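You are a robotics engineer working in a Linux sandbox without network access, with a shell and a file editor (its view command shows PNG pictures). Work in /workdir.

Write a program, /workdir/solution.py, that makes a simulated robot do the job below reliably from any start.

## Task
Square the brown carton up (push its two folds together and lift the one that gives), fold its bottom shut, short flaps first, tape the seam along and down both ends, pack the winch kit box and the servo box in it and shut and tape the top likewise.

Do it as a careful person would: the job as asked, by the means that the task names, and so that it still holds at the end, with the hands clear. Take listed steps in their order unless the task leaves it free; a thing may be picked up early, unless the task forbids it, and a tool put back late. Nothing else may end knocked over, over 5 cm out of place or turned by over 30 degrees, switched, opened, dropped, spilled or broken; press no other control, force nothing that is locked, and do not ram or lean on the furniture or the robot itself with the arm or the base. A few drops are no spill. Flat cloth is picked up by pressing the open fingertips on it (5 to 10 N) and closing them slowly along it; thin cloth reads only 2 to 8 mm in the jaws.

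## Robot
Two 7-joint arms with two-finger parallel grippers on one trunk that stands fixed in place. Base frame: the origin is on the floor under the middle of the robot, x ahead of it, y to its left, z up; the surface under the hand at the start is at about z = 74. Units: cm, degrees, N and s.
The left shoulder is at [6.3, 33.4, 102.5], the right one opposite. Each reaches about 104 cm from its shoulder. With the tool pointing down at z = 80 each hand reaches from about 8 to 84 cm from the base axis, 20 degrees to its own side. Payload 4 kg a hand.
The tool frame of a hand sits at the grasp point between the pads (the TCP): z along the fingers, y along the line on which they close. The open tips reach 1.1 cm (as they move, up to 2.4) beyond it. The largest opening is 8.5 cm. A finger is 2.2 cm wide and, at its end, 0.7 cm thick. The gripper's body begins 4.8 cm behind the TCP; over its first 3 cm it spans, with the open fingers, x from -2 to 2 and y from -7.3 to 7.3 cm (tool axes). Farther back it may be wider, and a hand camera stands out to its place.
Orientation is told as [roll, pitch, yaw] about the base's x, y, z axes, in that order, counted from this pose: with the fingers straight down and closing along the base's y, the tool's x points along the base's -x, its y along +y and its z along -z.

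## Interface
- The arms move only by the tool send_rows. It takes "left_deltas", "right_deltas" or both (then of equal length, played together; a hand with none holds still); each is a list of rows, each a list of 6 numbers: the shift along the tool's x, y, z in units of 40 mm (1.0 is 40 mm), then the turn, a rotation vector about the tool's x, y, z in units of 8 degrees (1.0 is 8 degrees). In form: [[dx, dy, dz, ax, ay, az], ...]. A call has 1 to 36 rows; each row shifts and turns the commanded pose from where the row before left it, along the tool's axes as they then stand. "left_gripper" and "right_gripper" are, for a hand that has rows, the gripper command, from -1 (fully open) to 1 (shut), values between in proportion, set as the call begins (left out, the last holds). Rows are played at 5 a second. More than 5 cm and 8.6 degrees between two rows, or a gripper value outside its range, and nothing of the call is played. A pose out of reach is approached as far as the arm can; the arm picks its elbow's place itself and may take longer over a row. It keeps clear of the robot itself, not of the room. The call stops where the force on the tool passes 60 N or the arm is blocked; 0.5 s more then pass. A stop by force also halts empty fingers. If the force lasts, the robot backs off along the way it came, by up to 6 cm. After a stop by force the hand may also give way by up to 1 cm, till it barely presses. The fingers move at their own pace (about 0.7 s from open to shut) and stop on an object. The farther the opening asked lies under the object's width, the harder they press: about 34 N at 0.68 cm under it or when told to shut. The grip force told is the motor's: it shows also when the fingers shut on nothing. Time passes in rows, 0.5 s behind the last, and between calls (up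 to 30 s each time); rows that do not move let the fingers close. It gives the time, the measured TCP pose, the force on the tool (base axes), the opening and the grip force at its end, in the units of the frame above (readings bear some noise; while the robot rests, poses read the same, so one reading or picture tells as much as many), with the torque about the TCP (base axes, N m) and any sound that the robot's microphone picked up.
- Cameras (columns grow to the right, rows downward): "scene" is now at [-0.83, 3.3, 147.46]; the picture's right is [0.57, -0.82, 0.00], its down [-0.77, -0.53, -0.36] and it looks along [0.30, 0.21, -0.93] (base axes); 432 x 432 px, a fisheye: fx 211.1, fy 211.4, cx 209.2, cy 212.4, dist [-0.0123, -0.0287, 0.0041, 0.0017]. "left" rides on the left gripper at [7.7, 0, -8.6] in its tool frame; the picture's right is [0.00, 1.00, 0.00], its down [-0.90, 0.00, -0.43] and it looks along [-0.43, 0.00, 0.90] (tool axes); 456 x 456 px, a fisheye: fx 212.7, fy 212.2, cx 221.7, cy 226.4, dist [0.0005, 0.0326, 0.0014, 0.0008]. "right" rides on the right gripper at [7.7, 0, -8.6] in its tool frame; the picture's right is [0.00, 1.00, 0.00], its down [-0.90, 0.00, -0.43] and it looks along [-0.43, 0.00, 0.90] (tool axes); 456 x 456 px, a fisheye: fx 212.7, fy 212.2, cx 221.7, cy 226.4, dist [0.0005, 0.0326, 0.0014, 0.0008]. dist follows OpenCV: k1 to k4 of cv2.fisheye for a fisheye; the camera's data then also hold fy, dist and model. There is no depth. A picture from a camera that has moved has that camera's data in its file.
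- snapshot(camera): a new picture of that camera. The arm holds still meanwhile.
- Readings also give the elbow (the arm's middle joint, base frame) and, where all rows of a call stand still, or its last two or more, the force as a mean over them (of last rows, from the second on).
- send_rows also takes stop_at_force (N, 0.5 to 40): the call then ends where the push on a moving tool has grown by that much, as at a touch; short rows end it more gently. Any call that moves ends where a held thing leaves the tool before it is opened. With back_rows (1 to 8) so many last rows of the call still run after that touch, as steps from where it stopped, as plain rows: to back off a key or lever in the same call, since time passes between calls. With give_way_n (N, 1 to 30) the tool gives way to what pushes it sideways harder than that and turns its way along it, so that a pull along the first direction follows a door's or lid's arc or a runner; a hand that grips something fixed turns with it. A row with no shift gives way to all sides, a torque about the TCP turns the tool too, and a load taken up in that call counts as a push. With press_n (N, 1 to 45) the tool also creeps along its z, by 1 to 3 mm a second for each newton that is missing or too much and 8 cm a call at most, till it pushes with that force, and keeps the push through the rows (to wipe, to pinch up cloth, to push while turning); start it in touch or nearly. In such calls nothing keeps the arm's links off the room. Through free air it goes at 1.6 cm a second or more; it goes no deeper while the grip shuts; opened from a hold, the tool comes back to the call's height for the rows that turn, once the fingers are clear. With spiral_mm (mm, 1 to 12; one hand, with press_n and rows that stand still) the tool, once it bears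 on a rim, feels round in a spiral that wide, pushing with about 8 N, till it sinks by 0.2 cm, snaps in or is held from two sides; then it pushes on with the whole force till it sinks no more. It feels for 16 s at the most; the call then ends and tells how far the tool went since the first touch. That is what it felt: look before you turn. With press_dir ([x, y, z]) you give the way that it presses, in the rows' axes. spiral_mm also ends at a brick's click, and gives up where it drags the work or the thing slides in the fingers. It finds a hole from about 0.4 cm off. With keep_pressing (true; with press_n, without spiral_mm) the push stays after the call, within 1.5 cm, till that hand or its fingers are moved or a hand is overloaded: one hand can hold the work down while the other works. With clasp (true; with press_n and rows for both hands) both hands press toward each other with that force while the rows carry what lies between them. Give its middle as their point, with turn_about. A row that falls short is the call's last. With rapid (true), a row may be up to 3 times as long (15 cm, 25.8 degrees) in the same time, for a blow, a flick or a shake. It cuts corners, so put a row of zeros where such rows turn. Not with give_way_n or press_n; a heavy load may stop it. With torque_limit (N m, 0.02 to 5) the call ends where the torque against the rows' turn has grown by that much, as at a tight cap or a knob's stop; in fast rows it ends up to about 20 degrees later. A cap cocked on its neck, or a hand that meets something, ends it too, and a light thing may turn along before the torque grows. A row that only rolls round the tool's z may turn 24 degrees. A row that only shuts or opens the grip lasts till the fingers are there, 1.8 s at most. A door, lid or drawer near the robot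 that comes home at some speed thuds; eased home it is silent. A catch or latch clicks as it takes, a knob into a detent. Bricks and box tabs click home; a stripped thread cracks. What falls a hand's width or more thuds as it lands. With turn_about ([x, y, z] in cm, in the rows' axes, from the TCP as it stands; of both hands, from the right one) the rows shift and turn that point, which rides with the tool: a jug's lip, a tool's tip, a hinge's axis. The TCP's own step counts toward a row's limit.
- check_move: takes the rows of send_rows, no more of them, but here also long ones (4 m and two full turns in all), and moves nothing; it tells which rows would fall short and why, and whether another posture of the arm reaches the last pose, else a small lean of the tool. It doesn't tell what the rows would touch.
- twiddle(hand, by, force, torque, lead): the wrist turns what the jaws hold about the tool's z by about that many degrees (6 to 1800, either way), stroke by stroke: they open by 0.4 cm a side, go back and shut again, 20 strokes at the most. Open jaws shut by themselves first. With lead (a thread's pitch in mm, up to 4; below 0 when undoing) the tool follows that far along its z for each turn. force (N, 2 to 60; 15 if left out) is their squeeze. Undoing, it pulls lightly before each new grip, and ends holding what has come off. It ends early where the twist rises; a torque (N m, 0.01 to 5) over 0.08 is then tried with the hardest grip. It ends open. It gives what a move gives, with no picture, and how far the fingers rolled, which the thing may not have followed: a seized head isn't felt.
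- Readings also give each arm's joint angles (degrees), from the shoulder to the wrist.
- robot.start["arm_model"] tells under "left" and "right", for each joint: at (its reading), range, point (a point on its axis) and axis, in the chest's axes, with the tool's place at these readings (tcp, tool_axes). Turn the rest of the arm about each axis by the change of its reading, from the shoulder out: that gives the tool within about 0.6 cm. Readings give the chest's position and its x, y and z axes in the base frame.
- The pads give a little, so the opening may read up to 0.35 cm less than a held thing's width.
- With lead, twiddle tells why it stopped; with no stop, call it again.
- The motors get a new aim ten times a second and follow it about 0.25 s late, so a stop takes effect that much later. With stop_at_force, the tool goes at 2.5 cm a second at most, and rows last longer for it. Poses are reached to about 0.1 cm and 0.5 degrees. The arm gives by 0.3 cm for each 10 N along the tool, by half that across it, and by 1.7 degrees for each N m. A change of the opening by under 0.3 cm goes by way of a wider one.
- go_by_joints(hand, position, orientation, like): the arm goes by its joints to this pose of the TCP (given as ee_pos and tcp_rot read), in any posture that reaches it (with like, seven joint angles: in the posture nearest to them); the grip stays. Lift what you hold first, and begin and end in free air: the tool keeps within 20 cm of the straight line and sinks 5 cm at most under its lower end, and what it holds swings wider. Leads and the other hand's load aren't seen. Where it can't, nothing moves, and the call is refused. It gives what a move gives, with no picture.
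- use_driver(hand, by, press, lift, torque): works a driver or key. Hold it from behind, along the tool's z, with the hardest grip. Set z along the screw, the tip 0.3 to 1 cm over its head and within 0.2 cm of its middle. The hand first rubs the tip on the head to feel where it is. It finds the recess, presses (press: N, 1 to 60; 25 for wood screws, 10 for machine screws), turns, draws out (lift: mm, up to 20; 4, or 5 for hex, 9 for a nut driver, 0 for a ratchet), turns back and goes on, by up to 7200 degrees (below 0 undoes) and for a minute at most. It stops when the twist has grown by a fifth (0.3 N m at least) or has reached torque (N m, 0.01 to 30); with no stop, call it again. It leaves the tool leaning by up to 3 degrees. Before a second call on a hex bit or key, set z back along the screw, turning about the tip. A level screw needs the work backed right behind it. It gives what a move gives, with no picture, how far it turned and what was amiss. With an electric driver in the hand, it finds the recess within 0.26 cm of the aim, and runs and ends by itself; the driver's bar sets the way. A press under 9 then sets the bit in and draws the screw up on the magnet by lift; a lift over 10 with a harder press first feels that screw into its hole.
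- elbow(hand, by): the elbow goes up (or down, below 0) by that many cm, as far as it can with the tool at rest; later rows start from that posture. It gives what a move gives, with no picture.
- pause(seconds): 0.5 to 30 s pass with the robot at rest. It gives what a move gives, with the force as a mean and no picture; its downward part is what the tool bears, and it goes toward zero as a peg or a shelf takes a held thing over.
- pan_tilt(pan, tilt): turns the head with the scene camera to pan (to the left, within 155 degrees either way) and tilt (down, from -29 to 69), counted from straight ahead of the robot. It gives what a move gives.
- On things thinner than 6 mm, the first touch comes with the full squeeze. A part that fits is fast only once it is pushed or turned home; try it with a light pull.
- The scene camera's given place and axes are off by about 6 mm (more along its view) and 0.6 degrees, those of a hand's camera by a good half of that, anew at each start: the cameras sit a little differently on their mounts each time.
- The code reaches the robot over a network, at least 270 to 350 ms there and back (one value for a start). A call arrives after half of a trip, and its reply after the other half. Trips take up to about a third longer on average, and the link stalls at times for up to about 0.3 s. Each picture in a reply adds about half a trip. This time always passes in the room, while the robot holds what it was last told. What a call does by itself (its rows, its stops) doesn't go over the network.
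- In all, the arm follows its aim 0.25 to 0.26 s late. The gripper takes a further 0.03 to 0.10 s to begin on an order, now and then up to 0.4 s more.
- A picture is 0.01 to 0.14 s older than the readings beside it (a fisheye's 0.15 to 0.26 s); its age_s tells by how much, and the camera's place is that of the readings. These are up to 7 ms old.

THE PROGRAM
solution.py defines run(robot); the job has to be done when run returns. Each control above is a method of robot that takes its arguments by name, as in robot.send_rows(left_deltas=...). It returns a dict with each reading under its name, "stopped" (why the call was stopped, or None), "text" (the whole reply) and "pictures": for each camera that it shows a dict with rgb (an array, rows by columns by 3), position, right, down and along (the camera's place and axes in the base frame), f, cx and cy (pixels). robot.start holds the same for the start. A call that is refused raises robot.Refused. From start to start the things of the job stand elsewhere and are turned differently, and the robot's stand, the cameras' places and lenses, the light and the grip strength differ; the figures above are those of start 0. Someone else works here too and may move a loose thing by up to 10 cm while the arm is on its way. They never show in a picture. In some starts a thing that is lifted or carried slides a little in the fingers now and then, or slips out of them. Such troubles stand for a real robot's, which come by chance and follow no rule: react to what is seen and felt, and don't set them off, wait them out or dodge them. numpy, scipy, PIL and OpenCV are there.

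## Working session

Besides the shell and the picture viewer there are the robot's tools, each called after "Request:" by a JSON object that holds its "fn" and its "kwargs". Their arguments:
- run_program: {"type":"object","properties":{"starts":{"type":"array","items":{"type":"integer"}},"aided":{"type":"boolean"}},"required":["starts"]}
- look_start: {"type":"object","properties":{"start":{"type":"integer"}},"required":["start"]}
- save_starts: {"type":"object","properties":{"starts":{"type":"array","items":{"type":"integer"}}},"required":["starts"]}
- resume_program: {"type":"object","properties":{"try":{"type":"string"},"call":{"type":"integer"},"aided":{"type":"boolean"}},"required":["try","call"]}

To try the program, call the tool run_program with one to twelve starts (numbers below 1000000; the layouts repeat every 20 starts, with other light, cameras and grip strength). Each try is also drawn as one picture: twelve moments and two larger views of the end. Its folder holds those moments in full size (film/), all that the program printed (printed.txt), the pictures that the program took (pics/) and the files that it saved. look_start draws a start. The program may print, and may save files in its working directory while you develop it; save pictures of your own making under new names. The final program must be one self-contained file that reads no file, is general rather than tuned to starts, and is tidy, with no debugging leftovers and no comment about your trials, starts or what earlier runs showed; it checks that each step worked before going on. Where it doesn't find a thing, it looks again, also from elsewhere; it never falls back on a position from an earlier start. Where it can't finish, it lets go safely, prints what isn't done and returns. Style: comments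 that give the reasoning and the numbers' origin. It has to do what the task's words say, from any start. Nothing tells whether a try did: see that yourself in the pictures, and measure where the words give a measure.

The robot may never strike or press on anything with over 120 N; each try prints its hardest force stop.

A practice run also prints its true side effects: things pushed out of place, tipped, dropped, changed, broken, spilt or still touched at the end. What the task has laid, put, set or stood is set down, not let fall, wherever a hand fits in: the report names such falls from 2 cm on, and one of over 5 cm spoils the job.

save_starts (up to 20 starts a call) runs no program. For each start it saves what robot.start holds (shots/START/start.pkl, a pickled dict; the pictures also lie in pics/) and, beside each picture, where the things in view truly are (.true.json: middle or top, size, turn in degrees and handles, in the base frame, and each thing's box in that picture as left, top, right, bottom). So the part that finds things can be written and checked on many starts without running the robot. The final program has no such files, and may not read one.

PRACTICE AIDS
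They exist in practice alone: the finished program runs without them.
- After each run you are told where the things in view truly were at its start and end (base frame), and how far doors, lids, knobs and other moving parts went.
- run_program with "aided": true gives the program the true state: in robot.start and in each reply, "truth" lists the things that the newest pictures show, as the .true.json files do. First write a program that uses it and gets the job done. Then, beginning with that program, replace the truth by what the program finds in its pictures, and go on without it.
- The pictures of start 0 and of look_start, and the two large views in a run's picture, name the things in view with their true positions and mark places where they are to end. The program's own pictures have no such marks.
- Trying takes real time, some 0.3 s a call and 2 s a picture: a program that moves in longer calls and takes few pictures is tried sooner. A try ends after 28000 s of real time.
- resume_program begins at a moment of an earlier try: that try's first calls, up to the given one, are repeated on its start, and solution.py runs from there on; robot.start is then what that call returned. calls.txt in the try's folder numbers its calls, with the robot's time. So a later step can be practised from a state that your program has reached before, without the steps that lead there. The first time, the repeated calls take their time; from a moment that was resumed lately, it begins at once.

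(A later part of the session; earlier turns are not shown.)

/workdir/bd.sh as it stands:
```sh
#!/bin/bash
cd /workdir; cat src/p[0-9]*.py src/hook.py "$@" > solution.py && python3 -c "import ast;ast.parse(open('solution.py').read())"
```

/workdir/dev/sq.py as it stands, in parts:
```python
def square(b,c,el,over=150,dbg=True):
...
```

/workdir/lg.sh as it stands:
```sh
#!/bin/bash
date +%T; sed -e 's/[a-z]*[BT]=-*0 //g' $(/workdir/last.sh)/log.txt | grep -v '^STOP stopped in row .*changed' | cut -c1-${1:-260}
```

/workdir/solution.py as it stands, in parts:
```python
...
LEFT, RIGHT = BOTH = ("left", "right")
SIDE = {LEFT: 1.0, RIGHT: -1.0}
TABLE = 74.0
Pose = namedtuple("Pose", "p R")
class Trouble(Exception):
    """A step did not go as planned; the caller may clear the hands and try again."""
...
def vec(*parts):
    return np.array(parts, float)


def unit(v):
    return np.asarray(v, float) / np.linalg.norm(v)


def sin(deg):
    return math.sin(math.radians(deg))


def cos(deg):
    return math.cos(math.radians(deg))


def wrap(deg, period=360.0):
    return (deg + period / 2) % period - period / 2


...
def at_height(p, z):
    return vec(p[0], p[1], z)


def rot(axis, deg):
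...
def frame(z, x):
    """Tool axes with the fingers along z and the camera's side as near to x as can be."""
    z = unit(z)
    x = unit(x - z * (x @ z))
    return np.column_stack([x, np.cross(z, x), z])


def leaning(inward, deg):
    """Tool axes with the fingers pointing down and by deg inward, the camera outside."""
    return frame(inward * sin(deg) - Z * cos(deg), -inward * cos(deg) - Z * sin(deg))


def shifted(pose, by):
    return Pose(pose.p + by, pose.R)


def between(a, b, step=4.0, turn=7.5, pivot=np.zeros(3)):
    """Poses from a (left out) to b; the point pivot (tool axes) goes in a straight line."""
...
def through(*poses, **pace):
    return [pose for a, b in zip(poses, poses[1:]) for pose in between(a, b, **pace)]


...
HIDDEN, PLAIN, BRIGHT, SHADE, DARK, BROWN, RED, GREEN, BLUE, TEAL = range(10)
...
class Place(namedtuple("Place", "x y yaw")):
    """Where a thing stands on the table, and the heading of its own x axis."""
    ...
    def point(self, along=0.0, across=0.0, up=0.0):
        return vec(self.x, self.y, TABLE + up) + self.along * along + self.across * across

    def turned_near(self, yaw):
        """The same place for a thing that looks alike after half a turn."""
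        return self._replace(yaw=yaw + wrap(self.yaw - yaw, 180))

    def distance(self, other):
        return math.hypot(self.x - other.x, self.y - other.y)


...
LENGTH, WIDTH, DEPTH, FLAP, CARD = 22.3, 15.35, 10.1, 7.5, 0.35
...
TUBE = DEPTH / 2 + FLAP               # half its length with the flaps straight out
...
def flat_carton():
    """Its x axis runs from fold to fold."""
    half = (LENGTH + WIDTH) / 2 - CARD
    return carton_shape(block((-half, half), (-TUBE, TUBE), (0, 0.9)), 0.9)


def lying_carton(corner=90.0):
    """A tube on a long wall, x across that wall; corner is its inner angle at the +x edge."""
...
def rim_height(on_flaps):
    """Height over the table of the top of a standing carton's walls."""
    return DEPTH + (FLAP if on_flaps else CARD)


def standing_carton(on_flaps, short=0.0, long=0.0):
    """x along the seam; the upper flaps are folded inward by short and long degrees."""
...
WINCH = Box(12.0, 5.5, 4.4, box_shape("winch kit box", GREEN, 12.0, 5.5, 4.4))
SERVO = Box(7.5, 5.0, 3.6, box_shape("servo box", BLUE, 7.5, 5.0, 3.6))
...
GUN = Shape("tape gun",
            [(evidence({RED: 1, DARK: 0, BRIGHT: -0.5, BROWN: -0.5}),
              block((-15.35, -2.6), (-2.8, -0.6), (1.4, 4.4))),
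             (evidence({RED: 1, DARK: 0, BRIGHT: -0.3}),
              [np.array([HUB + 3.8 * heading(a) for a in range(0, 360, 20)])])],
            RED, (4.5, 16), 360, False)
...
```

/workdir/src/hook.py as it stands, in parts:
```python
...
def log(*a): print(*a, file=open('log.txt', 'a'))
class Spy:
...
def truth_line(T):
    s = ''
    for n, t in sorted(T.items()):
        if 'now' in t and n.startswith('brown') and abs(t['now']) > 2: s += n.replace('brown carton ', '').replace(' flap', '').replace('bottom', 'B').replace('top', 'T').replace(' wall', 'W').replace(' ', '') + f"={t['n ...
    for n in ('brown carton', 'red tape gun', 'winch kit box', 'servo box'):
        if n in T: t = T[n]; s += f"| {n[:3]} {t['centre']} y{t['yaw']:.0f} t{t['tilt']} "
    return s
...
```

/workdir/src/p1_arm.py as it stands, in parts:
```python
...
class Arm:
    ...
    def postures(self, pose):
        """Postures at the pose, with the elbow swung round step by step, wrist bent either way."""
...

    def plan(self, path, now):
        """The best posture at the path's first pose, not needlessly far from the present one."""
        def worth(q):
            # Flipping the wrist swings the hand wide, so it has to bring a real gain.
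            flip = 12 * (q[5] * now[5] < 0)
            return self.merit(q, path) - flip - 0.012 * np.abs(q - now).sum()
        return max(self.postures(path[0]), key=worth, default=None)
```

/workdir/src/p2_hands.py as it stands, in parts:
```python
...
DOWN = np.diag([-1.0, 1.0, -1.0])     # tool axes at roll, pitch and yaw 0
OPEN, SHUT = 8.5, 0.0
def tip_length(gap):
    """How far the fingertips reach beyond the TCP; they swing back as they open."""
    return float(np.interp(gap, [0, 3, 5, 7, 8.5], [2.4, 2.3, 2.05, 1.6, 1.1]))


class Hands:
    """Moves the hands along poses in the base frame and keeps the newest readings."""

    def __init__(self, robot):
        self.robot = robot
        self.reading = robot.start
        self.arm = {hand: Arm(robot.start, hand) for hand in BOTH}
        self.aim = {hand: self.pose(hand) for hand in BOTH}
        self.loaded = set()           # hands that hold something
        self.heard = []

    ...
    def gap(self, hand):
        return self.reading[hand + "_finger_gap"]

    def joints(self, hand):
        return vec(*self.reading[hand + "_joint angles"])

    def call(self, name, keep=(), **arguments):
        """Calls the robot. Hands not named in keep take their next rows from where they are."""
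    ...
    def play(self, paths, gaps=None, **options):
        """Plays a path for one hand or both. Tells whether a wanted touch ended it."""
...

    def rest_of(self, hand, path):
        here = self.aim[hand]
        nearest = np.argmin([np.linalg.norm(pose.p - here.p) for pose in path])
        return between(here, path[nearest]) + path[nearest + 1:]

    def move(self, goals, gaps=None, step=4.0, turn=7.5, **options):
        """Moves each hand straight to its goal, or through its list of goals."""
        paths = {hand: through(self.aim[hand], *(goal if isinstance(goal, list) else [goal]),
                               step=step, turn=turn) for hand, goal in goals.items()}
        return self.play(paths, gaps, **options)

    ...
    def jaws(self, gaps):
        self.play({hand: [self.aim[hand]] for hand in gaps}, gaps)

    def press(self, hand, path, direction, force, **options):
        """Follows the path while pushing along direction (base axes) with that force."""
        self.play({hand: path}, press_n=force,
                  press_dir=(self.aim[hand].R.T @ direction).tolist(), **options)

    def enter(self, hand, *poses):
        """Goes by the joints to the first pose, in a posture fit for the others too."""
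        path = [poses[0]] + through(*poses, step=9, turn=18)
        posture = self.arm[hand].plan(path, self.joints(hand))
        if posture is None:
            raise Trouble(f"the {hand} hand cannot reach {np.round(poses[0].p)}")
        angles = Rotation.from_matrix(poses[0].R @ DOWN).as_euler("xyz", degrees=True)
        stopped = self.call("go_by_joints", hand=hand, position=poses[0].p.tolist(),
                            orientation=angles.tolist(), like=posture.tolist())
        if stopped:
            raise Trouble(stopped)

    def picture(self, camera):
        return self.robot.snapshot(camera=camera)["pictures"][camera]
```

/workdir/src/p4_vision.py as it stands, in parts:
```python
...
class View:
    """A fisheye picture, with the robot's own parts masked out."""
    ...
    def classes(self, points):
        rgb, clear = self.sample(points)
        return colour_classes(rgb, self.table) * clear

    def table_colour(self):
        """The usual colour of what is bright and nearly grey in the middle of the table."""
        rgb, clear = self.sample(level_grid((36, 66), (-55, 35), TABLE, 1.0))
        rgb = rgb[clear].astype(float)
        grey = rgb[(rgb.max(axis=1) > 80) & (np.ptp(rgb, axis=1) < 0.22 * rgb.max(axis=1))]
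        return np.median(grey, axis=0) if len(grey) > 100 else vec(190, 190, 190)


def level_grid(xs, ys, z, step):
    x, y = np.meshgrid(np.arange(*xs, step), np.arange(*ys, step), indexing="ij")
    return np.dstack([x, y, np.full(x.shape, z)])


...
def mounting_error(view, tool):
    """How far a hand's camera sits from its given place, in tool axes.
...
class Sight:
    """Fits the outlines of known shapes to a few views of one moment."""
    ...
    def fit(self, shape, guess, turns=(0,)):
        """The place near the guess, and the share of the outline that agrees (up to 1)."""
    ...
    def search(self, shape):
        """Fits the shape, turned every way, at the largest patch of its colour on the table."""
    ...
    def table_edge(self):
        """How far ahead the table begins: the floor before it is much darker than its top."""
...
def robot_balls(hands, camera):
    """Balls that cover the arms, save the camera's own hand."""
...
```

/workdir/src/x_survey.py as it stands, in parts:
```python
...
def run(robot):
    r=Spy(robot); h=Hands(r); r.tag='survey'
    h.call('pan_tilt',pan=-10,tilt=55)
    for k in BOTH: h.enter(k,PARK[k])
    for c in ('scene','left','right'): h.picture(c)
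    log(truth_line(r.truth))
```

View /workdir/tmp/lay.png

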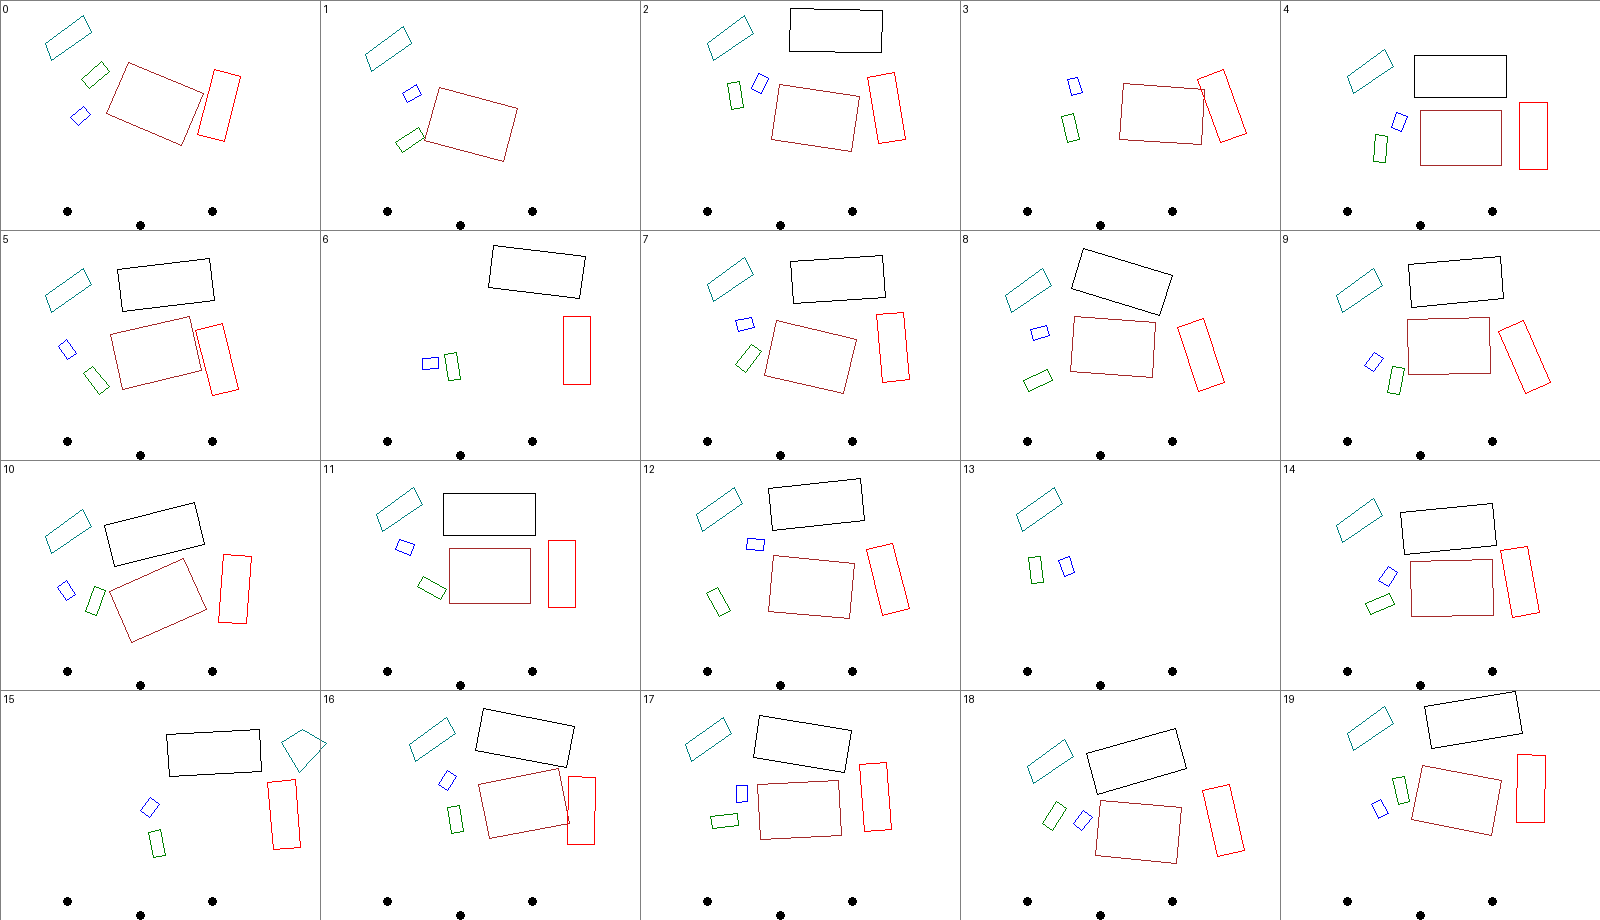

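```bash
cd /workdir
python3 - <<'E'
import re
s=open('/workdir/src/p2_hands.py').read()
a=s.index('    def enter(self'); b=s.index('    def picture(self')
s=s[:a]+'''    def lasting(self, hand, poses):
        """How well the present posture lasts through these poses, and the best posture for them."""
        arm, now = self.arm[hand], self.joints(hand)
        path = poses[:1] + through(*poses, step=9, turn=18)
        as_is = arm.merit(now, between(self.aim[hand], poses[0], 9, 18) + path)
        # 12 degrees of margin cover what the robot's own choice of elbow adds.
        return (as_is, None) if as_is >= 12 else arm.plan(path, now, as_is)

    def reach(self, plans, gaps=None):
        """Takes each hand to the first of its poses, in a posture that lasts through the rest.

        Rows are preferred: they go straight, while a move by the joints swings out.
        """
        for hand, poses in plans.items():
            merit, posture = self.lasting(hand, poses)
            if merit == -math.inf:
                raise Trouble(f"the {hand} hand cannot reach {np.round(poses[0].p)}")
            if posture is not None:
                angles = Rotation.from_matrix(poses[0].R @ DOWN).as_euler("xyz", degrees=True)
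                stopped = self.call("go_by_joints", hand=hand, position=poses[0].p.tolist(),
                                    orientation=angles.tolist(), like=posture.tolist())
                if stopped:
                    raise Trouble(stopped)
        self.move({hand: poses[0] for hand, poses in plans.items()}, gaps)

'''+s[b:]
s=s.replace('''

class Hands:''','''

def putting(point, R, part):
    """The pose with axes R that puts a part of the hand (tool axes) at the point."""
    return Pose(point - R @ part, R)


class Hands:''')
open('/workdir/src/p2_hands.py','w').write(s)
s=open('/workdir/src/p1_arm.py').read()
a=s.index('    def plan(self')
s=s[:a]+'''    def plan(self, path, now, as_is):
        """The best merit and its posture at the path's start; None where rows do as well."""
        def worth(q):
            # Flipping the wrist swings the hand wide, so it has to bring a real gain.
            flip = 14 * (q[5] * now[5] < 0)
            return self.merit(q, path) - flip - 0.012 * np.abs(q - now).sum()
        best = max(self.postures(path[0]), key=worth, default=None)
        if best is None or worth(best) <= as_is:
            return as_is, None
        return self.merit(best, path), best
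'''
open('/workdir/src/p1_arm.py','w').write(s)
E
cat >> src/p4_vision.py <<'E'

class Eyes:
    """The three cameras, each with the correction of its mounting and its colour cast."""

    CAMERAS = ("scene",) + BOTH

    def __init__(self, hands):
        self.hands = hands
        self.error = {hand: mounting_error(View(hand, hands.reading["pictures"][hand], []),
                                           hands.pose(hand)) for hand in BOTH}
        self.error["scene"] = np.zeros(3)
        self.table = {}

    def view(self, camera):
        view = View(camera, self.hands.picture(camera), robot_balls(self.hands, camera))
        axes = self.hands.pose(camera).R if camera in BOTH else np.eye(3)
        view.position += axes @ self.error[camera]
        if camera not in self.table:
            self.table[camera] = view.table_colour()
        view.table = self.table[camera]
        return view

    def look(self, *cameras):
        return Sight([self.view(camera) for camera in cameras or self.CAMERAS])

    def align_scene(self, sight, shape, place):
        """The scene camera is the less exact one: shift it till it agrees with the hands'."""
        scene, *others = sight.views
        (near, good), (far, fair) = (Sight(views).fit(shape, place) for views in (others, [scene]))
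        if min(good, fair) > 0.6 and near.distance(far) < 3:
            self.error["scene"] += near.point() - far.point()
            scene.position += near.point() - far.point()
E
cat > src/p5_moves.py <<'E'

# ------------------------------------------------- poses at the carton and gun

TIP = vec(0, 0, 2.4)                  # the end of the shut fingers, in tool axes
TIP_EDGE = vec(-1.1, 0, 2.4)          # its edge on the side away from the camera
FOLD = 18.5                           # from the flat carton's middle to a fold
SEAM_YAW = 12.0                       # the gun's handle then passes inside the right shoulder


def outward(place, hand, walls):
    """The way from the carton's middle to this hand's one of its long or short walls."""
    way = place.across if walls == "long" else place.along
    return way if way[1] * SIDE[hand] > 0 else -way


def flap_pose(hinge, inward, angle, radius, lean, clear=0.0):
    """Shut fingertips on the outside of a flap that is folded inward by angle."""
    along, out = Z * cos(angle) + inward * sin(angle), Z * sin(angle) - inward * cos(angle)
    R = leaning(inward, lean)
    return putting(hinge + along * radius + out * (CARD / 2 + clear + 1.1 * abs(R[:, 0] @ out)),
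                   R, TIP)


def clasp_pose(middle, out, half, axis, roll):
    """Half-open fingertips on a wall; the camera is rolled about axis from straight up.

    With the camera up or down the hand slants 22 degrees, to stay clear of what lies on the
    table. With the camera sideways it has to be level, or only one finger would touch.
    """
    slant = np.interp(roll, [20, 80, 100, 160], [22, 0, 0, -22])
    R = rot(axis, roll) @ frame(-out, Z) @ rot(Y, -slant)
    return putting(middle + out * (half + 1.1 * abs(sin(slant))), R, Z * tip_length(CLASP_GAP))


CLASP_GAP = 5.0                       # wide enough for the two tips to steady the carton

# The gun is held at the head of its handle, near its centre of weight, with the hand leaning
# 17 degrees so that the camera clears the roll. All in the gun's own axes.
GRASP = vec(-4.8, -1.7, 3.6)
GRIP = DOWN @ rot(Y, 17) @ rot(Z, 180)
ROLLER, ROLLER_RADIUS = vec(14.1, -5.05, 2.9), 1.2
HANDLE = 2.2


def gun_pose(roller, axes):
    """The hand's pose that puts the gun's roller at this point, the gun's axes as given."""
    return Pose(roller - axes @ (ROLLER - GRASP), axes @ GRIP)


class Seam:
    """Poses of the upright gun over a shut carton; s runs along the seam, away from the robot."""

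    def __init__(self, place, top):
        self.along, self.across, self.middle = place.along, place.across, place.point(up=top)

    def pose(self, s, up, slope):
        """The roller at s and up from the top; the gun points down by slope degrees."""
        axes = rot(self.across, slope) @ np.column_stack([self.along, Z, -self.across])
        return gun_pose(self.middle + self.along * s + Z * up, axes)

    def roller(self, pose):
        way = pose.p + pose.R @ GRIP.T @ (ROLLER - GRASP) - self.middle
        return way @ self.along, way[2]


def carry_poses(gun, seam):
    """From the grasp to the gun hanging upright over the seam.

    Pointing down, the wrist runs out of travel high up, unless it is drawn in as it rises.
    Laid over from the right, the handle passes in front of the trunk.
    """
    grasp = Pose(gun.point(*GRASP), rot(Z, gun.yaw) @ GRIP)
    high = at_height(seam.middle, TABLE + 32)
    return [grasp, shifted(grasp, 8 * Z), Pose(vec(36, grasp.p[1] + 3, TABLE + 28), grasp.R),
            gun_pose(high + vec(8.5, -14, 0), rot(Z, -25)),
            seam.pose(4, high[2] - seam.middle[2], 90)]


def outline(place, half_along, half_across):
    return np.array([place.point(a * half_along, b * half_across)[:2]
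                     for a, b in ((1, 1), (1, -1), (-1, -1), (-1, 1))], np.float32)


def glide(start, goal, count):
    """Places from start to goal, both included."""
    return [Place(*place) for place in np.linspace(start, goal, count)]

E
cat > src/p6_job.py <<'E'

# ------------------------------------------------------------------- the job

class Job:
    def __init__(self, robot):
        self.hands = Hands(robot)
        self.eyes = Eyes(self.hands)
        self.bench = None             # where the carton is worked on
        self.edge = None              # x of the table's front edge
        self.form = flat_carton()     # how the carton looks now
        self.carton = None
        self.on_flaps = True          # it stands on its open flaps, bottom up
        self.gun = self.gun_home = None
        self.boxes = {}
        self.way_back = []            # from the hand's place to where it took its load

    # ---- looking

    def watch(self, *hands):
        """Hands up at both sides, where their cameras see the carton past the fingers."""
        self.hands.reach({hand: [Pose(self.bench.point(up=34) + 24 * SIDE[hand] * Y,
                                      leaning(-SIDE[hand] * Y, 40))] for hand in hands or BOTH})

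    def withdraw(self, by, height=31):
        """Each hand moves off by its shift and rises over the flaps."""
        goals = {}
        for hand, shift in by.items():
            off = shifted(self.hands.aim[hand], shift)
            goals[hand] = [off, Pose(at_height(off.p, max(off.p[2], TABLE + height)), off.R)]
        self.hands.move(goals, step=3)

    def find(self, shape, guess, least, sight=None):
        """Looks for a thing near its last place, then on the whole table."""
        sight = sight or self.eyes.look()
        place, quality = sight.fit(shape, guess) if guess else (None, 0)
        if quality < least:
            place, quality = sight.search(shape)
        if quality < least:
            raise Trouble(f"the {shape.name} is not seen as it should be")
        return place.turned_near(guess.yaw) if guess and shape.period == 180 else place

    def find_carton(self, form=None, guess=None, sight=None):
        self.carton = self.find(form or self.form, guess or self.carton, 0.6, sight)
        self.form = form or self.form
        return self.carton

    def still_there(self):
        """A last look before touching the carton: somebody may have moved it meanwhile."""
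        before = self.carton
        if self.find_carton().distance(before) > 1.5 or abs(self.carton.yaw - before.yaw) > 6:
            raise Trouble("the carton has been moved")

    def survey(self):
        hands = self.hands
        hands.call("pan_tilt", pan=-10, tilt=55)
        hands.reach({LEFT: [Pose(vec(40, 26, TABLE + 32), leaning(-Y, 12))],
                     RIGHT: [Pose(vec(40, -48, TABLE + 32), leaning(Y, 12))]})
        sight = self.eyes.look()
        self.eyes.align_scene(sight, self.form, self.find_carton(sight=sight))
        self.carton = self.find_carton(sight=sight).turned_near(90)
        self.gun = self.gun_home = self.find(GUN, None, 0.45, sight)
        self.boxes = {box.shape.name: self.find(box.shape, None, 0.15, sight)
                      for box in (WINCH, SERVO)}
        self.edge = sight.table_edge()
        # Near the edge, for the gun needs room behind the carton; nearer than 37 the arm
        # folds up too far. The right hand needs 29 cm between the carton's middle and the gun.
        self.bench = Place(float(np.clip(self.edge + 14, 37, 46)), max(-14.0, self.gun.y + 29), 90.0)

    # ---- the boxes

    def box_grasp(self, box, place, ahead=0.0):
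        """Across the box, 2.2 cm down its sides; its middle lies ahead toward the camera."""
        return putting(place.point(up=box.height - 2.2), frame(-Z, place.along),
                       vec(ahead, 0, tip_length(box.width)))

    def pick(self, box, ahead, onward):
        """Takes a box with the left hand; onward gives the later poses for a grasp's place."""
        hands, name = self.hands, box.shape.name

        def plan(place):
            grasp = self.box_grasp(box, place, ahead)
            # From 8 cm aside the camera sees the glossy box without glare.
            return [shifted(grasp, 13 * Z + 8 * place.along), grasp] + onward(place)

        for _ in range(4):
            seen = self.boxes[name]
            place = max((seen.turned_near(0), seen.turned_near(180)),
                        key=lambda way: hands.lasting(LEFT, plan(way))[0] + 12 * cos(way.yaw))
            peek = plan(place)[0]
            hands.reach({LEFT: [Pose(at_height(peek.p, TABLE + 28), peek.R)] + plan(place)},
                        {LEFT: box.width + 2.4})
            hands.move({LEFT: peek})
            self.boxes[name] = self.find(box.shape, seen, 0.15, self.eyes.look("scene", LEFT))
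            if self.boxes[name].distance(seen) < 2.5:
                break
            self.withdraw({LEFT: 0 * Z}, 28)
        place = self.boxes[name].turned_near(place.yaw)
        grasp = self.box_grasp(box, place, ahead)
        hands.move({LEFT: [shifted(grasp, 10 * Z), shifted(grasp, 4 * Z)]})
        if hands.move({LEFT: grasp}, step=0.5, stop_at_force=5):
            raise Trouble(f"a finger met the {name}")
        self.grip(LEFT, box.width, name)
        self.way_back = [grasp]
        return place

    def grip(self, hand, width, name):
        self.hands.jaws({hand: SHUT})
        if abs(self.hands.gap(hand) - width) > 0.7:
            raise Trouble(f"the {name} is not in the fingers")
        self.hands.loaded.add(hand)

    def set_down(self, hand, pose, gap):
        """Lowers the load till it bears, and lets go; it must not bear far above the pose."""
        hands = self.hands
        hands.move({hand: shifted(pose, 1.5 * Z)}, step=0.5, stop_at_force=4)
        hands.move({hand: shifted(pose, -0.8 * Z)}, step=0.15, stop_at_force=3)
        if hands.pose(hand).p[2] > pose.p[2] + 1.2:
            raise Trouble("something is in the way of setting down")
        hands.loaded.discard(hand)
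        hands.jaws({hand: gap})

    def free_spot(self, box, zone):
        """The nearest place on bare table where the box and the fingers round it have room."""
        here = self.boxes[box.shape.name]
        grid = level_grid((self.edge, self.bench.x + 19), (self.bench.y, 42), TABLE, 1.0)
        free = np.any([np.isin(view.classes(grid), (PLAIN, BRIGHT, SHADE))
                       for view in self.eyes.look("scene", LEFT).views], axis=0).astype(np.uint8)
        other = next(place for place in self.boxes.values() if place is not here)
        for shape, value in ((outline(here, box.length / 2 + 2, box.width / 2 + 2), 1),
                             (outline(other, WINCH.length / 2, WINCH.width / 2), 0), (zone, 0)):
            cv2.fillConvexPoly(free, np.rint(shape - grid[0, 0, :2]).astype(np.int32)[:, ::-1], value)
        room = cv2.distanceTransform(np.pad(free, 1), cv2.DIST_L2, 5)[1:-1, 1:-1]
        lack = np.maximum(box.length / 2 + 3 - room, 0)
        cost = 30 * lack + np.linalg.norm(grid - here.point(), axis=2)
        x, y, _ = grid[np.unravel_index(cost.argmin(), cost.shape)]
        return Place(x, y, here.yaw)

    def make_room(self):
        """Sets the boxes aside where they lie in the way of the flat carton or the left finger."""
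        goal = self.flat_goal()
        shapes = [outline(place, FOLD + 1, TUBE + 1) for place in glide(self.carton, goal, 5)[1:]]
        zone = cv2.convexHull(np.vstack(shapes + [outline(goal, FOLD + 5, 4)]))[:, 0]
        for box in (WINCH, SERVO):
            name = box.shape.name
            if not cv2.intersectConvexConvex(
                    zone, outline(self.boxes[name], box.length / 2, box.width / 2))[0]:
                continue
            spot = self.free_spot(box, zone)
            place = self.pick(box, 0, lambda way: [self.box_grasp(box, spot._replace(yaw=way.yaw))])
            start, end = (self.box_grasp(box, at._replace(yaw=place.yaw)) for at in (place, spot))
            self.hands.move({LEFT: [shifted(start, 6 * Z), shifted(end, 6 * Z)]}, step=2)
            self.set_down(LEFT, end, box.width + 2)
            self.boxes[name] = spot
            self.withdraw({LEFT: 5 * Z}, 28)
        self.watch()
        self.find_carton()

    # ---- squaring up

    def flat_goal(self):
        """Squaring up takes the carton's middle 1.5 cm toward the fold that gives."""
        return self.bench._replace(y=self.bench.y + 1.5)

    def lay_straight(self):
        """Slides the flat carton to the bench under two fingertips."""
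        hands, goal = self.hands, self.flat_goal()

        def tips(hand, place, up):
            out = outward(place, hand, "short")
            return putting(place.point(up=up) + 12 * out, leaning(-out, 0), TIP)

        if self.carton.distance(goal) < 2 and abs(self.carton.yaw - goal.yaw) < 4:
            return
        hands.reach({hand: [tips(hand, self.carton, 18), tips(hand, self.carton, 1),
                            tips(hand, goal, 1)] for hand in BOTH}, dict.fromkeys(BOTH, SHUT))
        self.still_there()
        start = self.carton
        hands.move({hand: tips(hand, start, 3) for hand in BOTH})
        hands.move({hand: tips(hand, start, 0.5) for hand in BOTH}, step=0.3, stop_at_force=3)
        hands.play({hand: [hands.aim[hand]] * 4 for hand in BOTH}, press_n=6)
        hands.follow({hand: [tips(hand, place, 1) for place in glide(start, goal, 30)]
                      for hand in BOTH}, press_n=6)
        self.withdraw(dict.fromkeys(BOTH, 2 * Z), 18)
        if self.find_carton(guess=goal).distance(goal) > 3 or abs(self.carton.yaw - goal.yaw) > 7:
            raise Trouble("the flat carton did not follow")

    def square_up(self, lifter=RIGHT):
        """One fingertip backs a fold; the other pushes the opposite fold toward it and lifts."""
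        hands, flat = self.hands, self.carton
        backer = LEFT if lifter == RIGHT else RIGHT
        way = outward(flat, backer, "short")
        fold = flat.point() + way * FOLD
        # Leaning by 7 degrees, the backing finger touches the lower layer only, so the
        # upper one is free to rise.
        back = putting(fold + 0.3 * Z, leaning(-way, 7), TIP_EDGE)
        push = putting(fold - way * (2 * FOLD + 2) + 0.25 * Z, leaning(way, -2), TIP_EDGE)
        late = {hand: [self.opening(fold, way, a)[i] for a in (40, 70, 110)]
                for i, hand in enumerate((backer, lifter))}
        hands.reach({lifter: [shifted(push, 17 * Z), push] + late[lifter],
                     backer: [shifted(back, 17 * Z), back] + late[backer]}, dict.fromkeys(BOTH, SHUT))
        self.still_there()
        down = {backer: shifted(back, 1.2 * way), lifter: push}
        hands.move({hand: shifted(pose, 2.5 * Z) for hand, pose in down.items()})
        if hands.move(down, step=0.4, stop_at_force=6) and hands.pose(backer).p[2] > back.p[2] + 0.3:
            raise Trouble("a finger came down on the carton")
        hands.move({backer: back}, step=0.5)
        if not hands.move({lifter: shifted(push, 5 * way)}, step=0.3, stop_at_force=4):
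            raise Trouble("the carton's fold was not felt")
        # The creases break at about 25 N; once open, a light push keeps the fold on the finger.
        for rise, force, step in ((2.5, 28, 0.2), (3.0, 8, 0.3)):
            here = hands.aim[lifter]
            hands.press(lifter, between(here, Pose(here.p + rise * Z, push.R), step), way, force)
        backing, lifting = zip(*(self.opening(fold, way, a) for a in range(24, 111, 2)))
        if hands.move({backer: list(backing), lifter: list(lifting)}, stop_at_force=25):
            raise Trouble("the carton did not open")
        self.overbend(backer, lifter, way)
        self.watch()
        self.find_carton(lying_carton(), Place(*(fold - 19.8 * way)[:2], flat.yaw))

    @staticmethod
    def opening(fold, way, angle):
        """Both hands' poses with the short walls raised by angle.

        They push along the carton's diagonal, the lifting finger square to it, and the
        backing one draws the carton 9 cm along so that it ends in the middle of the bench.
        """
        foot = fold - way * np.interp(angle, [20, 110], [0, 9])
        run, rise = 22 + 15 * cos(angle), 15 * sin(angle)
        slope = math.degrees(math.atan2(rise, run)) + 2
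        corner = foot + (math.hypot(run, rise) + 0.3) * (Z * sin(slope) - way * cos(slope)) + 0.4 * Z
        lean = np.interp(angle, [70, 110], [7, 40])       # out of the overhanging wall's way
        tip = foot + Z * (0.1 + 2.2 * sin(lean)) + way * np.interp(angle, [45, 90, 115], [0, 0.35, 1])
        return (putting(tip, leaning(-way, lean), TIP_EDGE),
                putting(corner, leaning(way, -slope * np.interp(angle, [20, 40], [0.2, 1])),
                        TIP_EDGE - 0.7 * Z))

    def overbend(self, backer, lifter, way):
        """Card springs back: only when bent on to about 135 degrees does the tube rest square."""
        hands = self.hands
        hands.move({lifter: shifted(hands.aim[lifter], -3 * Z)}, step=0.2, stop_at_force=3)
        start = shifted(hands.aim[lifter], -0.2 * Z)

        def arc(first, last):
            return [shifted(start, 15 * (way * (cos(110) - cos(a)) + Z * (sin(a) - sin(110))))
                    for a in np.linspace(first, last, int(abs(last - first) / 1.6) + 1)]

        clear = shifted(hands.aim[backer], 4 * way + 1.5 * Z)
        hands.play({lifter: arc(112, 120), backer: between(hands.aim[backer], clear, 1)})
        hands.move({backer: shifted(clear, 10 * way + 12 * Z)})
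        hands.play({lifter: arc(121, 146)}, stop_at_force=10)
        hands.move({lifter: arc(134, 108)})
        for rise in (1.2, 0.3, 0.3):
            hands.shift({lifter: rise * Z - 3 * way}, step=0.5)
        self.withdraw({lifter: 2 * Z - 5 * way, backer: 2 * way}, 26)

    # ---- turning

    def turn(self, start, end, rolls, walls):
        """Clasps the carton at the point start, turns it in the air and sets it down at end."""
        hands, carton = self.hands, self.carton
        half = (WIDTH if walls == "long" else LENGTH) / 2 + CARD / 2
        axis = outward(carton, LEFT, walls)

        def pose(hand, middle, roll, clear=0.0):
            return clasp_pose(middle, axis * SIDE[hand], half + clear, axis, roll)

        # No corner is more than 17 cm from the axis.
        lifted, over = at_height(start, TABLE + 18.5), at_height(end, TABLE + 18.5)
        steps = int(abs(rolls[1] - rolls[0]) / 5)
        way = ([(p, rolls[0]) for p in np.linspace(start, lifted, 8)]
               + list(zip(np.linspace(lifted, over, steps), np.linspace(*rolls, steps)))
               + [(p, rolls[1]) for p in np.linspace(over, end + Z, 7)]
               + [(p, rolls[1]) for p in np.linspace(end + 0.7 * Z, end - 0.1 * Z, 4)])
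        ready = {hand: pose(hand, start, rolls[0], 3.5) for hand in BOTH}
        hands.reach({hand: [Pose(at_height(ready[hand].p, TABLE + 27), ready[hand].R), ready[hand]]
                     + [pose(hand, *stage) for stage in way[7::3]] for hand in (RIGHT, LEFT)},
                    dict.fromkeys(BOTH, CLASP_GAP))
        self.still_there()
        hands.move(ready, step=2.5)
        hands.move({hand: pose(hand, start, rolls[0], -1.5) for hand in BOTH},
                   step=0.4, stop_at_force=2.5)
        hands.play({hand: [hands.aim[hand]] * 4 for hand in BOTH}, clasp=True, press_n=8)
        span = (hands.pose(LEFT).p - hands.pose(RIGHT).p) @ axis
        if abs(span - (pose(LEFT, start, rolls[0]).p - pose(RIGHT, start, rolls[0]).p) @ axis) > 1.5:
            raise Trouble("the carton is not between the hands")
        hands.follow({hand: [pose(hand, *stage) for stage in way] for hand in BOTH},
                     clasp=True, press_n=8)
        hands.shift({hand: 3 * SIDE[hand] * axis for hand in BOTH}, step=0.7)
        self.withdraw({hand: 3 * SIDE[hand] * axis for hand in BOTH})
        self.watch()

    def stand_up(self):
        """A quarter turn stands the tube on one end's flaps, with the other end's flaps up."""
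        high = 1.0                    # over the tube's middle, to keep the hands off the gun
        ahead = np.cross(outward(self.carton, LEFT, "short"), Z)
        self.turn(self.carton.point(up=WIDTH / 2 + high), self.bench.point(up=TUBE) + high * ahead,
                  (0, 90), "short")
        self.find_carton(standing_carton(True), self.bench._replace(yaw=self.carton.yaw))

    def turn_over(self):
        """Half a turn onto the taped bottom. Held 2.5 cm from the open rim, it starts and
        ends high enough for level hands."""
        self.turn(self.carton.point(up=FLAP + 2.5), self.bench.point(up=rim_height(False) - 2.5),
                  (180, 0), "long")
        self.on_flaps = False
        self.find_carton(standing_carton(False), self.bench._replace(yaw=self.carton.yaw))

    def swivel(self, yaw, form):
        """Turns the standing carton on the spot by a long flap, so both hands face a flap."""
        hands, start, goal = self.hands, self.carton, self.bench._replace(yaw=yaw)
        # The flap in hand goes between the side that faces the robot and the right side.
        side = min((1, -1), key=lambda s: s * (start.across + goal.across) @ (X + Y))

        def pinch(place):
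            out = side * place.across
            return Pose(place.point(up=rim_height(self.on_flaps) + 4.5) + out * WIDTH / 2,
                        frame(-Z, np.cross(Z, out)))

        path = [pinch(place) for place in glide(start, goal, 30)]
        hands.reach({RIGHT: [shifted(path[0], 12 * Z)] + path[::4]}, {RIGHT: 5.5})
        self.still_there()
        hands.move({RIGHT: shifted(path[0], 6 * Z)})
        if hands.move({RIGHT: path[0]}, step=0.5, stop_at_force=4):
            raise Trouble("a finger met the flap's edge")
        hands.jaws({RIGHT: SHUT})
        hands.play({RIGHT: path})
        hands.jaws({RIGHT: 4})
        self.withdraw({RIGHT: 7 * Z})
        self.watch()
        if abs(self.find_carton(form, goal).yaw - yaw) > 8 or self.carton.distance(goal) > 3:
            raise Trouble("the carton did not follow")

    # ---- flaps

    def fold(self, walls, radius, leans, angle):
        """Folds two opposite flaps at once, so that their pushes on the light carton cancel."""
        hands, carton = self.hands, self.carton
        half = (WIDTH if walls == "long" else LENGTH) / 2
        rim = rim_height(self.on_flaps) + (0.1 if walls == "long" else -0.25)

        def poses(hand, angles, clear=0.0):
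            out = outward(carton, hand, walls)
            return [flap_pose(carton.point(up=rim) + out * half, -out, a, radius,
                              np.interp(a, [100, 160], leans), clear) for a in angles]

        ready = {hand: poses(hand, [0], 3)[0] for hand in BOTH}
        hands.reach({hand: [shifted(ready[hand], 9 * Z), ready[hand]] + poses(hand, [90, angle])
                     for hand in (RIGHT, LEFT)}, dict.fromkeys(BOTH, SHUT))
        self.still_there()
        hands.move(ready, step=2)
        angles = np.linspace(0, angle, int(angle / 4.6))
        jammed = hands.move({hand: poses(hand, angles) for hand in BOTH}, stop_at_force=14)
        reached = min(angles[np.argmin([np.linalg.norm(pose.p - hands.pose(hand).p)
                                        for pose in poses(hand, angles)])] for hand in BOTH)
        # Back the way they came, as far as the flaps spring up.
        back = np.linspace(reached, max(reached - 70, 0), 10)
        hands.move({hand: poses(hand, back) for hand in BOTH})
        self.withdraw({hand: 3 * Z + 3 * outward(carton, hand, walls) for hand in BOTH})
        self.watch()
        if jammed and reached < angle - 12:
            raise Trouble(f"the {walls} flaps jammed")

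    def fold_short(self):
        """They spring back by 64 degrees; from 159 they rest flat, under the long flaps' way."""
        self.fold("short", 5.5, (20, 5), 159)
        self.find_carton(standing_carton(self.on_flaps, 95))

    def fold_long(self):
        """They stop on the short flaps and spring back to 50 degrees."""
        self.fold("long", 5.0, (30, 30), 96)
        self.find_carton(standing_carton(self.on_flaps, 95, 50))

    def spread_flaps(self):
        """Bends the long flaps outward: hand and camera are a little wider than the carton."""
        hands, carton = self.hands, self.carton

        def tip(hand, out, up):
            way = outward(carton, hand, "long")
            return putting(carton.point(up=rim_height(False) + up) + out * way, leaning(-way, 25), TIP)

        hands.reach({hand: [tip(hand, 8, 17), tip(hand, 4, 5), tip(hand, 8, 5)]
                     for hand in (RIGHT, LEFT)}, dict.fromkeys(BOTH, SHUT))
        self.still_there()
        hands.move({hand: tip(hand, 4, 9) for hand in BOTH})
        # Pushed out by 21 degrees, they rest at 11 and give 1.5 cm a side.
        hands.move({hand: [tip(hand, 4, 5), tip(hand, 8, 5), tip(hand, 5, 5), tip(hand, 5, 9)]
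                    for hand in BOTH}, step=0.6)
        self.withdraw(dict.fromkeys(BOTH, 2 * Z))
        self.watch()
        self.find_carton(standing_carton(False, 0, -11))

    # ---- packing

    def pack(self, box, on):
        """Sets a box crosswise in the middle, where the short flaps can swing down past it."""
        hands = self.hands
        # The hand spans 5.5 cm behind the fingers and 8.4 toward the camera: centre that span.
        ahead = 1.45

        def inside(way):
            place = self.carton._replace(yaw=self.carton.yaw + 90).turned_near(way)
            pose = shifted(self.box_grasp(box, place, ahead), (CARD + on) * Z)
            return [Pose(at_height(pose.p, TABLE + 26), pose.R), pose]

        self.pick(box, ahead, lambda way: [shifted(self.box_grasp(box, way, ahead), 22 * Z)]
                  + inside(self.packing_yaw(way)))
        grasp = hands.aim[LEFT]
        self.way_back.insert(0, Pose(at_height(grasp.p, TABLE + 26), grasp.R))
        hands.move({LEFT: self.way_back[0]}, step=2)
        self.find_carton(sight=self.eyes.look("scene", RIGHT))
        over, down = inside(self.packing_yaw(Place(0, 0, math.degrees(math.atan2(*grasp.R[1::-1, 0])))))
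        hands.move({LEFT: over}, step=2, turn=6)
        self.way_back.insert(0, over)
        self.set_down(LEFT, down, box.width + 1.2)
        hands.move({LEFT: over}, step=1.5)
        self.withdraw({LEFT: 0 * Z})
        self.watch()
        self.find_carton()

    @staticmethod
    def packing_yaw(grasped):
        """The camera goes to the side that it is nearer to, never by way of facing the robot."""
        return math.copysign(90, wrap(grasped.yaw))

    # ---- taping

    def seam(self):
        return Seam(self.carton, rim_height(self.on_flaps) + 0.3)

    def take_gun(self):
        hands, seam = self.hands, self.seam()
        for _ in range(4):
            seen = self.gun
            carry = carry_poses(seen, seam)
            hands.reach({RIGHT: [shifted(carry[0], 16 * Z)] + carry
                         + [seam.pose(13, -6, 90), seam.pose(-7, 1, 70), seam.pose(-12.5, -6, 44)]},
                        {RIGHT: 6})
            self.gun = self.find(GUN, seen, 0.45, self.eyes.look("scene", RIGHT))
            if self.gun.distance(seen) < 2.5:
                break
        grasp, raised, drawn_in, laid_over, upright = carry_poses(self.gun, seam)
        hands.move({RIGHT: shifted(grasp, 5 * Z)})
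        if hands.move({RIGHT: grasp}, step=0.5, stop_at_force=5):
            raise Trouble("a finger met the tape gun")
        self.grip(RIGHT, HANDLE, "tape gun")
        self.way_back = [grasp]
        hands.move({RIGHT: shifted(grasp, 2 * Z)}, step=0.5)
        hands.move({RIGHT: [raised, drawn_in]}, step=3)
        self.way_back = [drawn_in, raised, grasp]
        self.find_carton(sight=self.eyes.look("scene", LEFT))
        # Turning about a point 10 cm up the hand keeps the wrist within its reach.
        path = (between(drawn_in, laid_over, 3, 6)
                + between(laid_over, upright, 2, 5, pivot=-10 * Z))
        hands.play({RIGHT: path})
        self.way_back = path[::-1] + self.way_back

    def put_gun_back(self):
        hands = self.hands
        *path, grasp = self.way_back
        hands.move({RIGHT: path + [shifted(grasp, 3 * Z)]}, step=3, turn=6)
        self.set_down(RIGHT, grasp, 6)
        self.withdraw({RIGHT: 5 * Z}, 22)

    def hold_pose(self, point, inward, lean, gap):
        """Open left fingertips on the flaps; the hand leans out of the gun's way."""
        pose = putting(point, leaning(inward, lean), vec(1.1, 0, tip_length(gap)))
        return Pose(pose.p, pose.R @ rot(Z, 180))

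    def roll(self, seam, s, up, slope, push, force, step=0.7, turn=2.5):
        """Rolls to s or up, whichever is given, pressing the roller on along push."""
        here = self.hands.aim[RIGHT]
        now = seam.roller(here)
        goal = seam.pose(now[0] if s is None else s, now[1] if up is None else up, slope)
        path = between(here, goal, step, turn, pivot=GRIP.T @ (ROLLER - GRASP))
        self.hands.press(RIGHT, path + path[-1:] * (4 - len(path)), push, force)

    def tape(self):
        """One strip: up the far wall, along the seam toward the robot and down the near wall.

        Tape sticks where the roller presses with over 4.5 N; over 11 N the gun pries the
        fingers open.
        """
        hands = self.hands
        self.take_gun()
        seam, radius = self.seam(), ROLLER_RADIUS
        along, across = seam.along, seam.across
        # First a finger on each flap, near the seam's end; then both on the left one, by its hinge.
        astride = self.hold_pose(seam.middle - 6.5 * along, unit(along - across), 20, 8)
        aside = self.hold_pose(seam.middle + 5.8 * across, -across, 35, 7)
        hands.move({RIGHT: seam.pose(15, 9, 90)}, step=3)
        hands.reach({LEFT: [shifted(astride, 12 * Z + 18 * across), shifted(astride, 12 * Z),
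                            astride, aside]}, {LEFT: 8})
        hands.move({LEFT: [shifted(astride, 12 * Z), shifted(astride, 6 * Z)]})
        hands.move({LEFT: astride}, step=0.4, stop_at_force=14)
        hands.press(LEFT, [hands.aim[LEFT]] * 4, -Z, 14, keep_pressing=True)

        hands.move({RIGHT: [seam.pose(15, 9, 90), seam.pose(14.5, -6, 90)]}, step=2)
        if not hands.move({RIGHT: seam.pose(10.5, -6, 90)}, step=0.3, stop_at_force=3):
            raise Trouble("the roller did not meet the carton's end")
        far = seam.roller(hands.pose(RIGHT))[0] - radius + 0.2
        near = far - LENGTH - CARD
        hands.heard.clear()
        self.roll(seam, None, -6, 90, -along, 6)
        self.roll(seam, None, 0, 90, -along, 6, step=0.4)
        hands.follow({RIGHT: [seam.pose(radius * cos(a), radius * sin(a), 90)
                              for a in np.linspace(0, 90, 10)]},
                     press_n=7, press_dir=(hands.aim[RIGHT].R.T @ unit(-along - Z)).tolist())
        self.roll(seam, far - 6.3, None, 90, -Z, 8)

        hands.jaws({LEFT: OPEN})
        hands.shift({LEFT: 5 * Z}, step=1.5)
        hands.move({LEFT: [shifted(hands.aim[LEFT], 12 * across + 3 * Z),
                           shifted(aside, 5 * Z + 5 * across), shifted(aside, Z)]}, {LEFT: 7}, step=3)
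        hands.press(LEFT, [hands.aim[LEFT]] * 7, -Z, 12, keep_pressing=True)

        # A steep gun puts the least twist on the fingers, but at the near wall it must slope
        # under 48 degrees, or its blade touches first.
        for s, slope, force in ((13.2, 80, 9), (4.2, 70, 9), (2.2, 58, 10), (0.4, 44, 10)):
            self.roll(seam, near + s, None, slope, -Z, force)
        # Round the edge, and in a hop past the lip that the long flaps' ends make there.
        top = seam.roller(hands.pose(RIGHT))[1] - radius
        hands.move({RIGHT: [seam.pose(near - radius * sin(a), top + radius * cos(a), 44)
                            for a in (0, 20, 40, 60, 75)]
                    + [seam.pose(near - 1.8, up, 44) for up in (top - 0.4, top - 1.2)]}, step=0.4)
        self.roll(seam, None, None, 44, along, 6)
        self.roll(seam, None, top - 5.6, 44, along, 6, step=0.4)
        for slope in range(50, 71, 4):
            if any("snap" in sound for sound in hands.heard):
                break
            self.roll(seam, None, None, slope, along, 5, turn=1.5)
        s, up = seam.roller(hands.pose(RIGHT))
        hands.move({RIGHT: [seam.pose(s - 2, up, 55), seam.pose(near - 4, 2, 60),
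                            seam.pose(near - 4, 9, 60)]}, step=1, turn=3)
        hands.shift({LEFT: 3 * Z}, step=1)
        self.withdraw({LEFT: 6 * across})
        self.watch(LEFT)
        self.put_gun_back()
        self.watch()
        self.find_carton(standing_carton(self.on_flaps, 90, 90))

    # ---- the whole

    def steps(self):
        def shut(end):
            return [(f"fold the {end}'s short flaps", self.fold_short),
                    ("turn the seam toward the robot",
                     lambda: self.swivel(180 + SEAM_YAW, standing_carton(self.on_flaps, 95))),
                    (f"fold the {end}'s long flaps", self.fold_long),
                    (f"tape the {end}", self.tape)]

        return ([("find the things", self.survey), ("make room", self.make_room),
                 ("lay the flat carton straight", self.lay_straight),
                 ("square the carton up", self.square_up), ("stand the carton up", self.stand_up)]
                + shut("bottom")
                + [("turn the carton over", self.turn_over), ("spread the flaps", self.spread_flaps),
                   ("pack the winch kit box", lambda: self.pack(WINCH, 0.0)),
                   ("pack the servo box", lambda: self.pack(SERVO, WINCH.height)),
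                   ("turn the short flaps toward the hands",
                    lambda: self.swivel(-90, standing_carton(False, 0, -5)))]
                + shut("top"))

E
python3 - <<'E'
s=open('/workdir/src/p6_job.py').read()
# swivel: the near flap goes to the right side, or the right one to the near side
s=s.replace('''        hands, start, goal = self.hands, self.carton, self.bench._replace(yaw=yaw)
        # The flap in hand goes between the side that faces the robot and the right side.
        side = min((1, -1), key=lambda s: s * (start.across + goal.across) @ (X + Y))

        def pinch(place):
            out = side * place.across
            return Pose(place.point(up=rim_height(self.on_flaps) + 4.5) + out * WIDTH / 2,
                        frame(-Z, np.cross(Z, out)))
''','''        # The flap in hand goes between the side that faces the robot and the right side.
        hands, start, goal = self.hands, self.carton.turned_near(-40), self.bench._replace(yaw=yaw)

        def pinch(place):
            return Pose(place.point(0, -WIDTH / 2, rim_height(self.on_flaps) + 4.5),
                        frame(-Z, place.along))
''').replace("self.swivel(180 + SEAM_YAW,","self.swivel(SEAM_YAW,")
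open('/workdir/src/p6_job.py','w').write(s)
s=open('/workdir/src/p2_hands.py').read()
s=s.replace('''    def rest_of(self''','''    def follow(self, paths, **options):
        """Makes the steps of these paths from wherever pressing has taken each hand."""
        for first in range(0, len(next(iter(paths.values()))) - 1, 36):
            self.aim.update({hand: path[first] for hand, path in paths.items()})
            self.play({hand: path[first + 1:first + 37] for hand, path in paths.items()}, **options)

    def rest_of(self''')
open('/workdir/src/p2_hands.py','w').write(s)
E
cat > src/x_job.py <<'E'
STATE = None
FIRST, LAST = 0, 99
def run(robot):
    r = Spy(robot)
    job = Job.__new__(Job)
    if STATE:
        st = pickle.loads(base64.b64decode(STATE)); r.n = st['n']
        job.hands = Hands(r); job.eyes = Eyes.__new__(Eyes); job.eyes.hands = job.hands
        job.__dict__.update(st['job']); job.eyes.error, job.eyes.table = st['eyes']; job.hands.loaded = st['loaded']
    else: job.__init__(r)
    find = job.find
    def spy_find(shape, guess, least, sight=None):
        sight = sight or job.eyes.look(); t0 = _time.time()
        p, q = sight.fit(shape, guess) if guess else (None, 0)
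        if q < least: log('  search', shape.name, round(q, 2)); p, q = sight.search(shape)
        log(f'  SEE#{r.n} {shape.name} {p.x:.2f},{p.y:.2f},{p.yaw:.1f} q{q:.2f} t{_time.time()-t0:.1f}  TRUE', truth_line(r.seen))
        if q < least: raise Trouble(f"the {shape.name} is not seen as it should be")
        return p.turned_near(guess.yaw) if guess and shape.period == 180 else p
    job.find = spy_find
    steps = job.steps()
    for i, (name, step) in enumerate(steps):
        if not FIRST <= i <= LAST: continue
        r.tag = f's{i:02d}'
        pickle.dump(dict(n=r.n, job={k: v for k, v in job.__dict__.items() if k not in ('hands', 'eyes', 'find') and not callable(v)}, eyes=(job.eyes.error, job.eyes.table), loaded=job.hands.loaded), open(f'state{i:02d}.pkl', 'wb'))
        log(f'== {i} {name} call {r.n} t={r.last.get("time_s", 0):.0f}')
        try:
            job.attempt(step) if hasattr(job, 'attempt') else step()
        except Exception as e:
            log('FAILED', name, repr(e)); 
            if not isinstance(e, Trouble): log(traceback.format_exc())
            for c in Eyes.CAMERAS: job.hands.picture(c)
            log(truth_line(r.truth)); return
    log(f'== END t={r.last.get("time_s", 0):.0f}', truth_line(r.truth))
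E
cat > rs.py <<'E'
#!/usr/bin/env python3
"""rs.py [rundir step] [last]: builds solution.py (dev), resuming at a step"""
import sys,glob,base64,re,subprocess
a=sys.argv[1:]; x=open('/workdir/src/x_job.py').read()
if len(a)>=2:
    d=glob.glob(f'/workdir/runs/{a[0]}*')[0]; raw=open(f'{d}/state{int(a[1]):02d}.pkl','rb').read()
    x=x.replace('STATE = None',f'STATE = {base64.b64encode(raw)!r}').replace('FIRST, LAST = 0, 99',f'FIRST, LAST = {a[1]}, {a[2] if len(a)>2 else 99}')
    print(d,[l for l in open(d+'/log.txt') if l.startswith(f'== {int(a[1])} ')])
elif a: x=x.replace('FIRST, LAST = 0, 99',f'FIRST, LAST = 0, {a[0]}')
open('/workdir/tmp/x_run.py','w').write(x); subprocess.run(['/workdir/bd.sh','tmp/x_run.py'])
E
chmod +x rs.py; ./rs.py; python3 -m pyflakes solution.py 2>&1 | head; grep -n "seen = \|s.seen" src/hook.py | head -3
```

```text
python3.13: No module named pyflakes
19:                T = {t['name']: t for t in tr or []}; s.truth.update(T); s.seen = T
```

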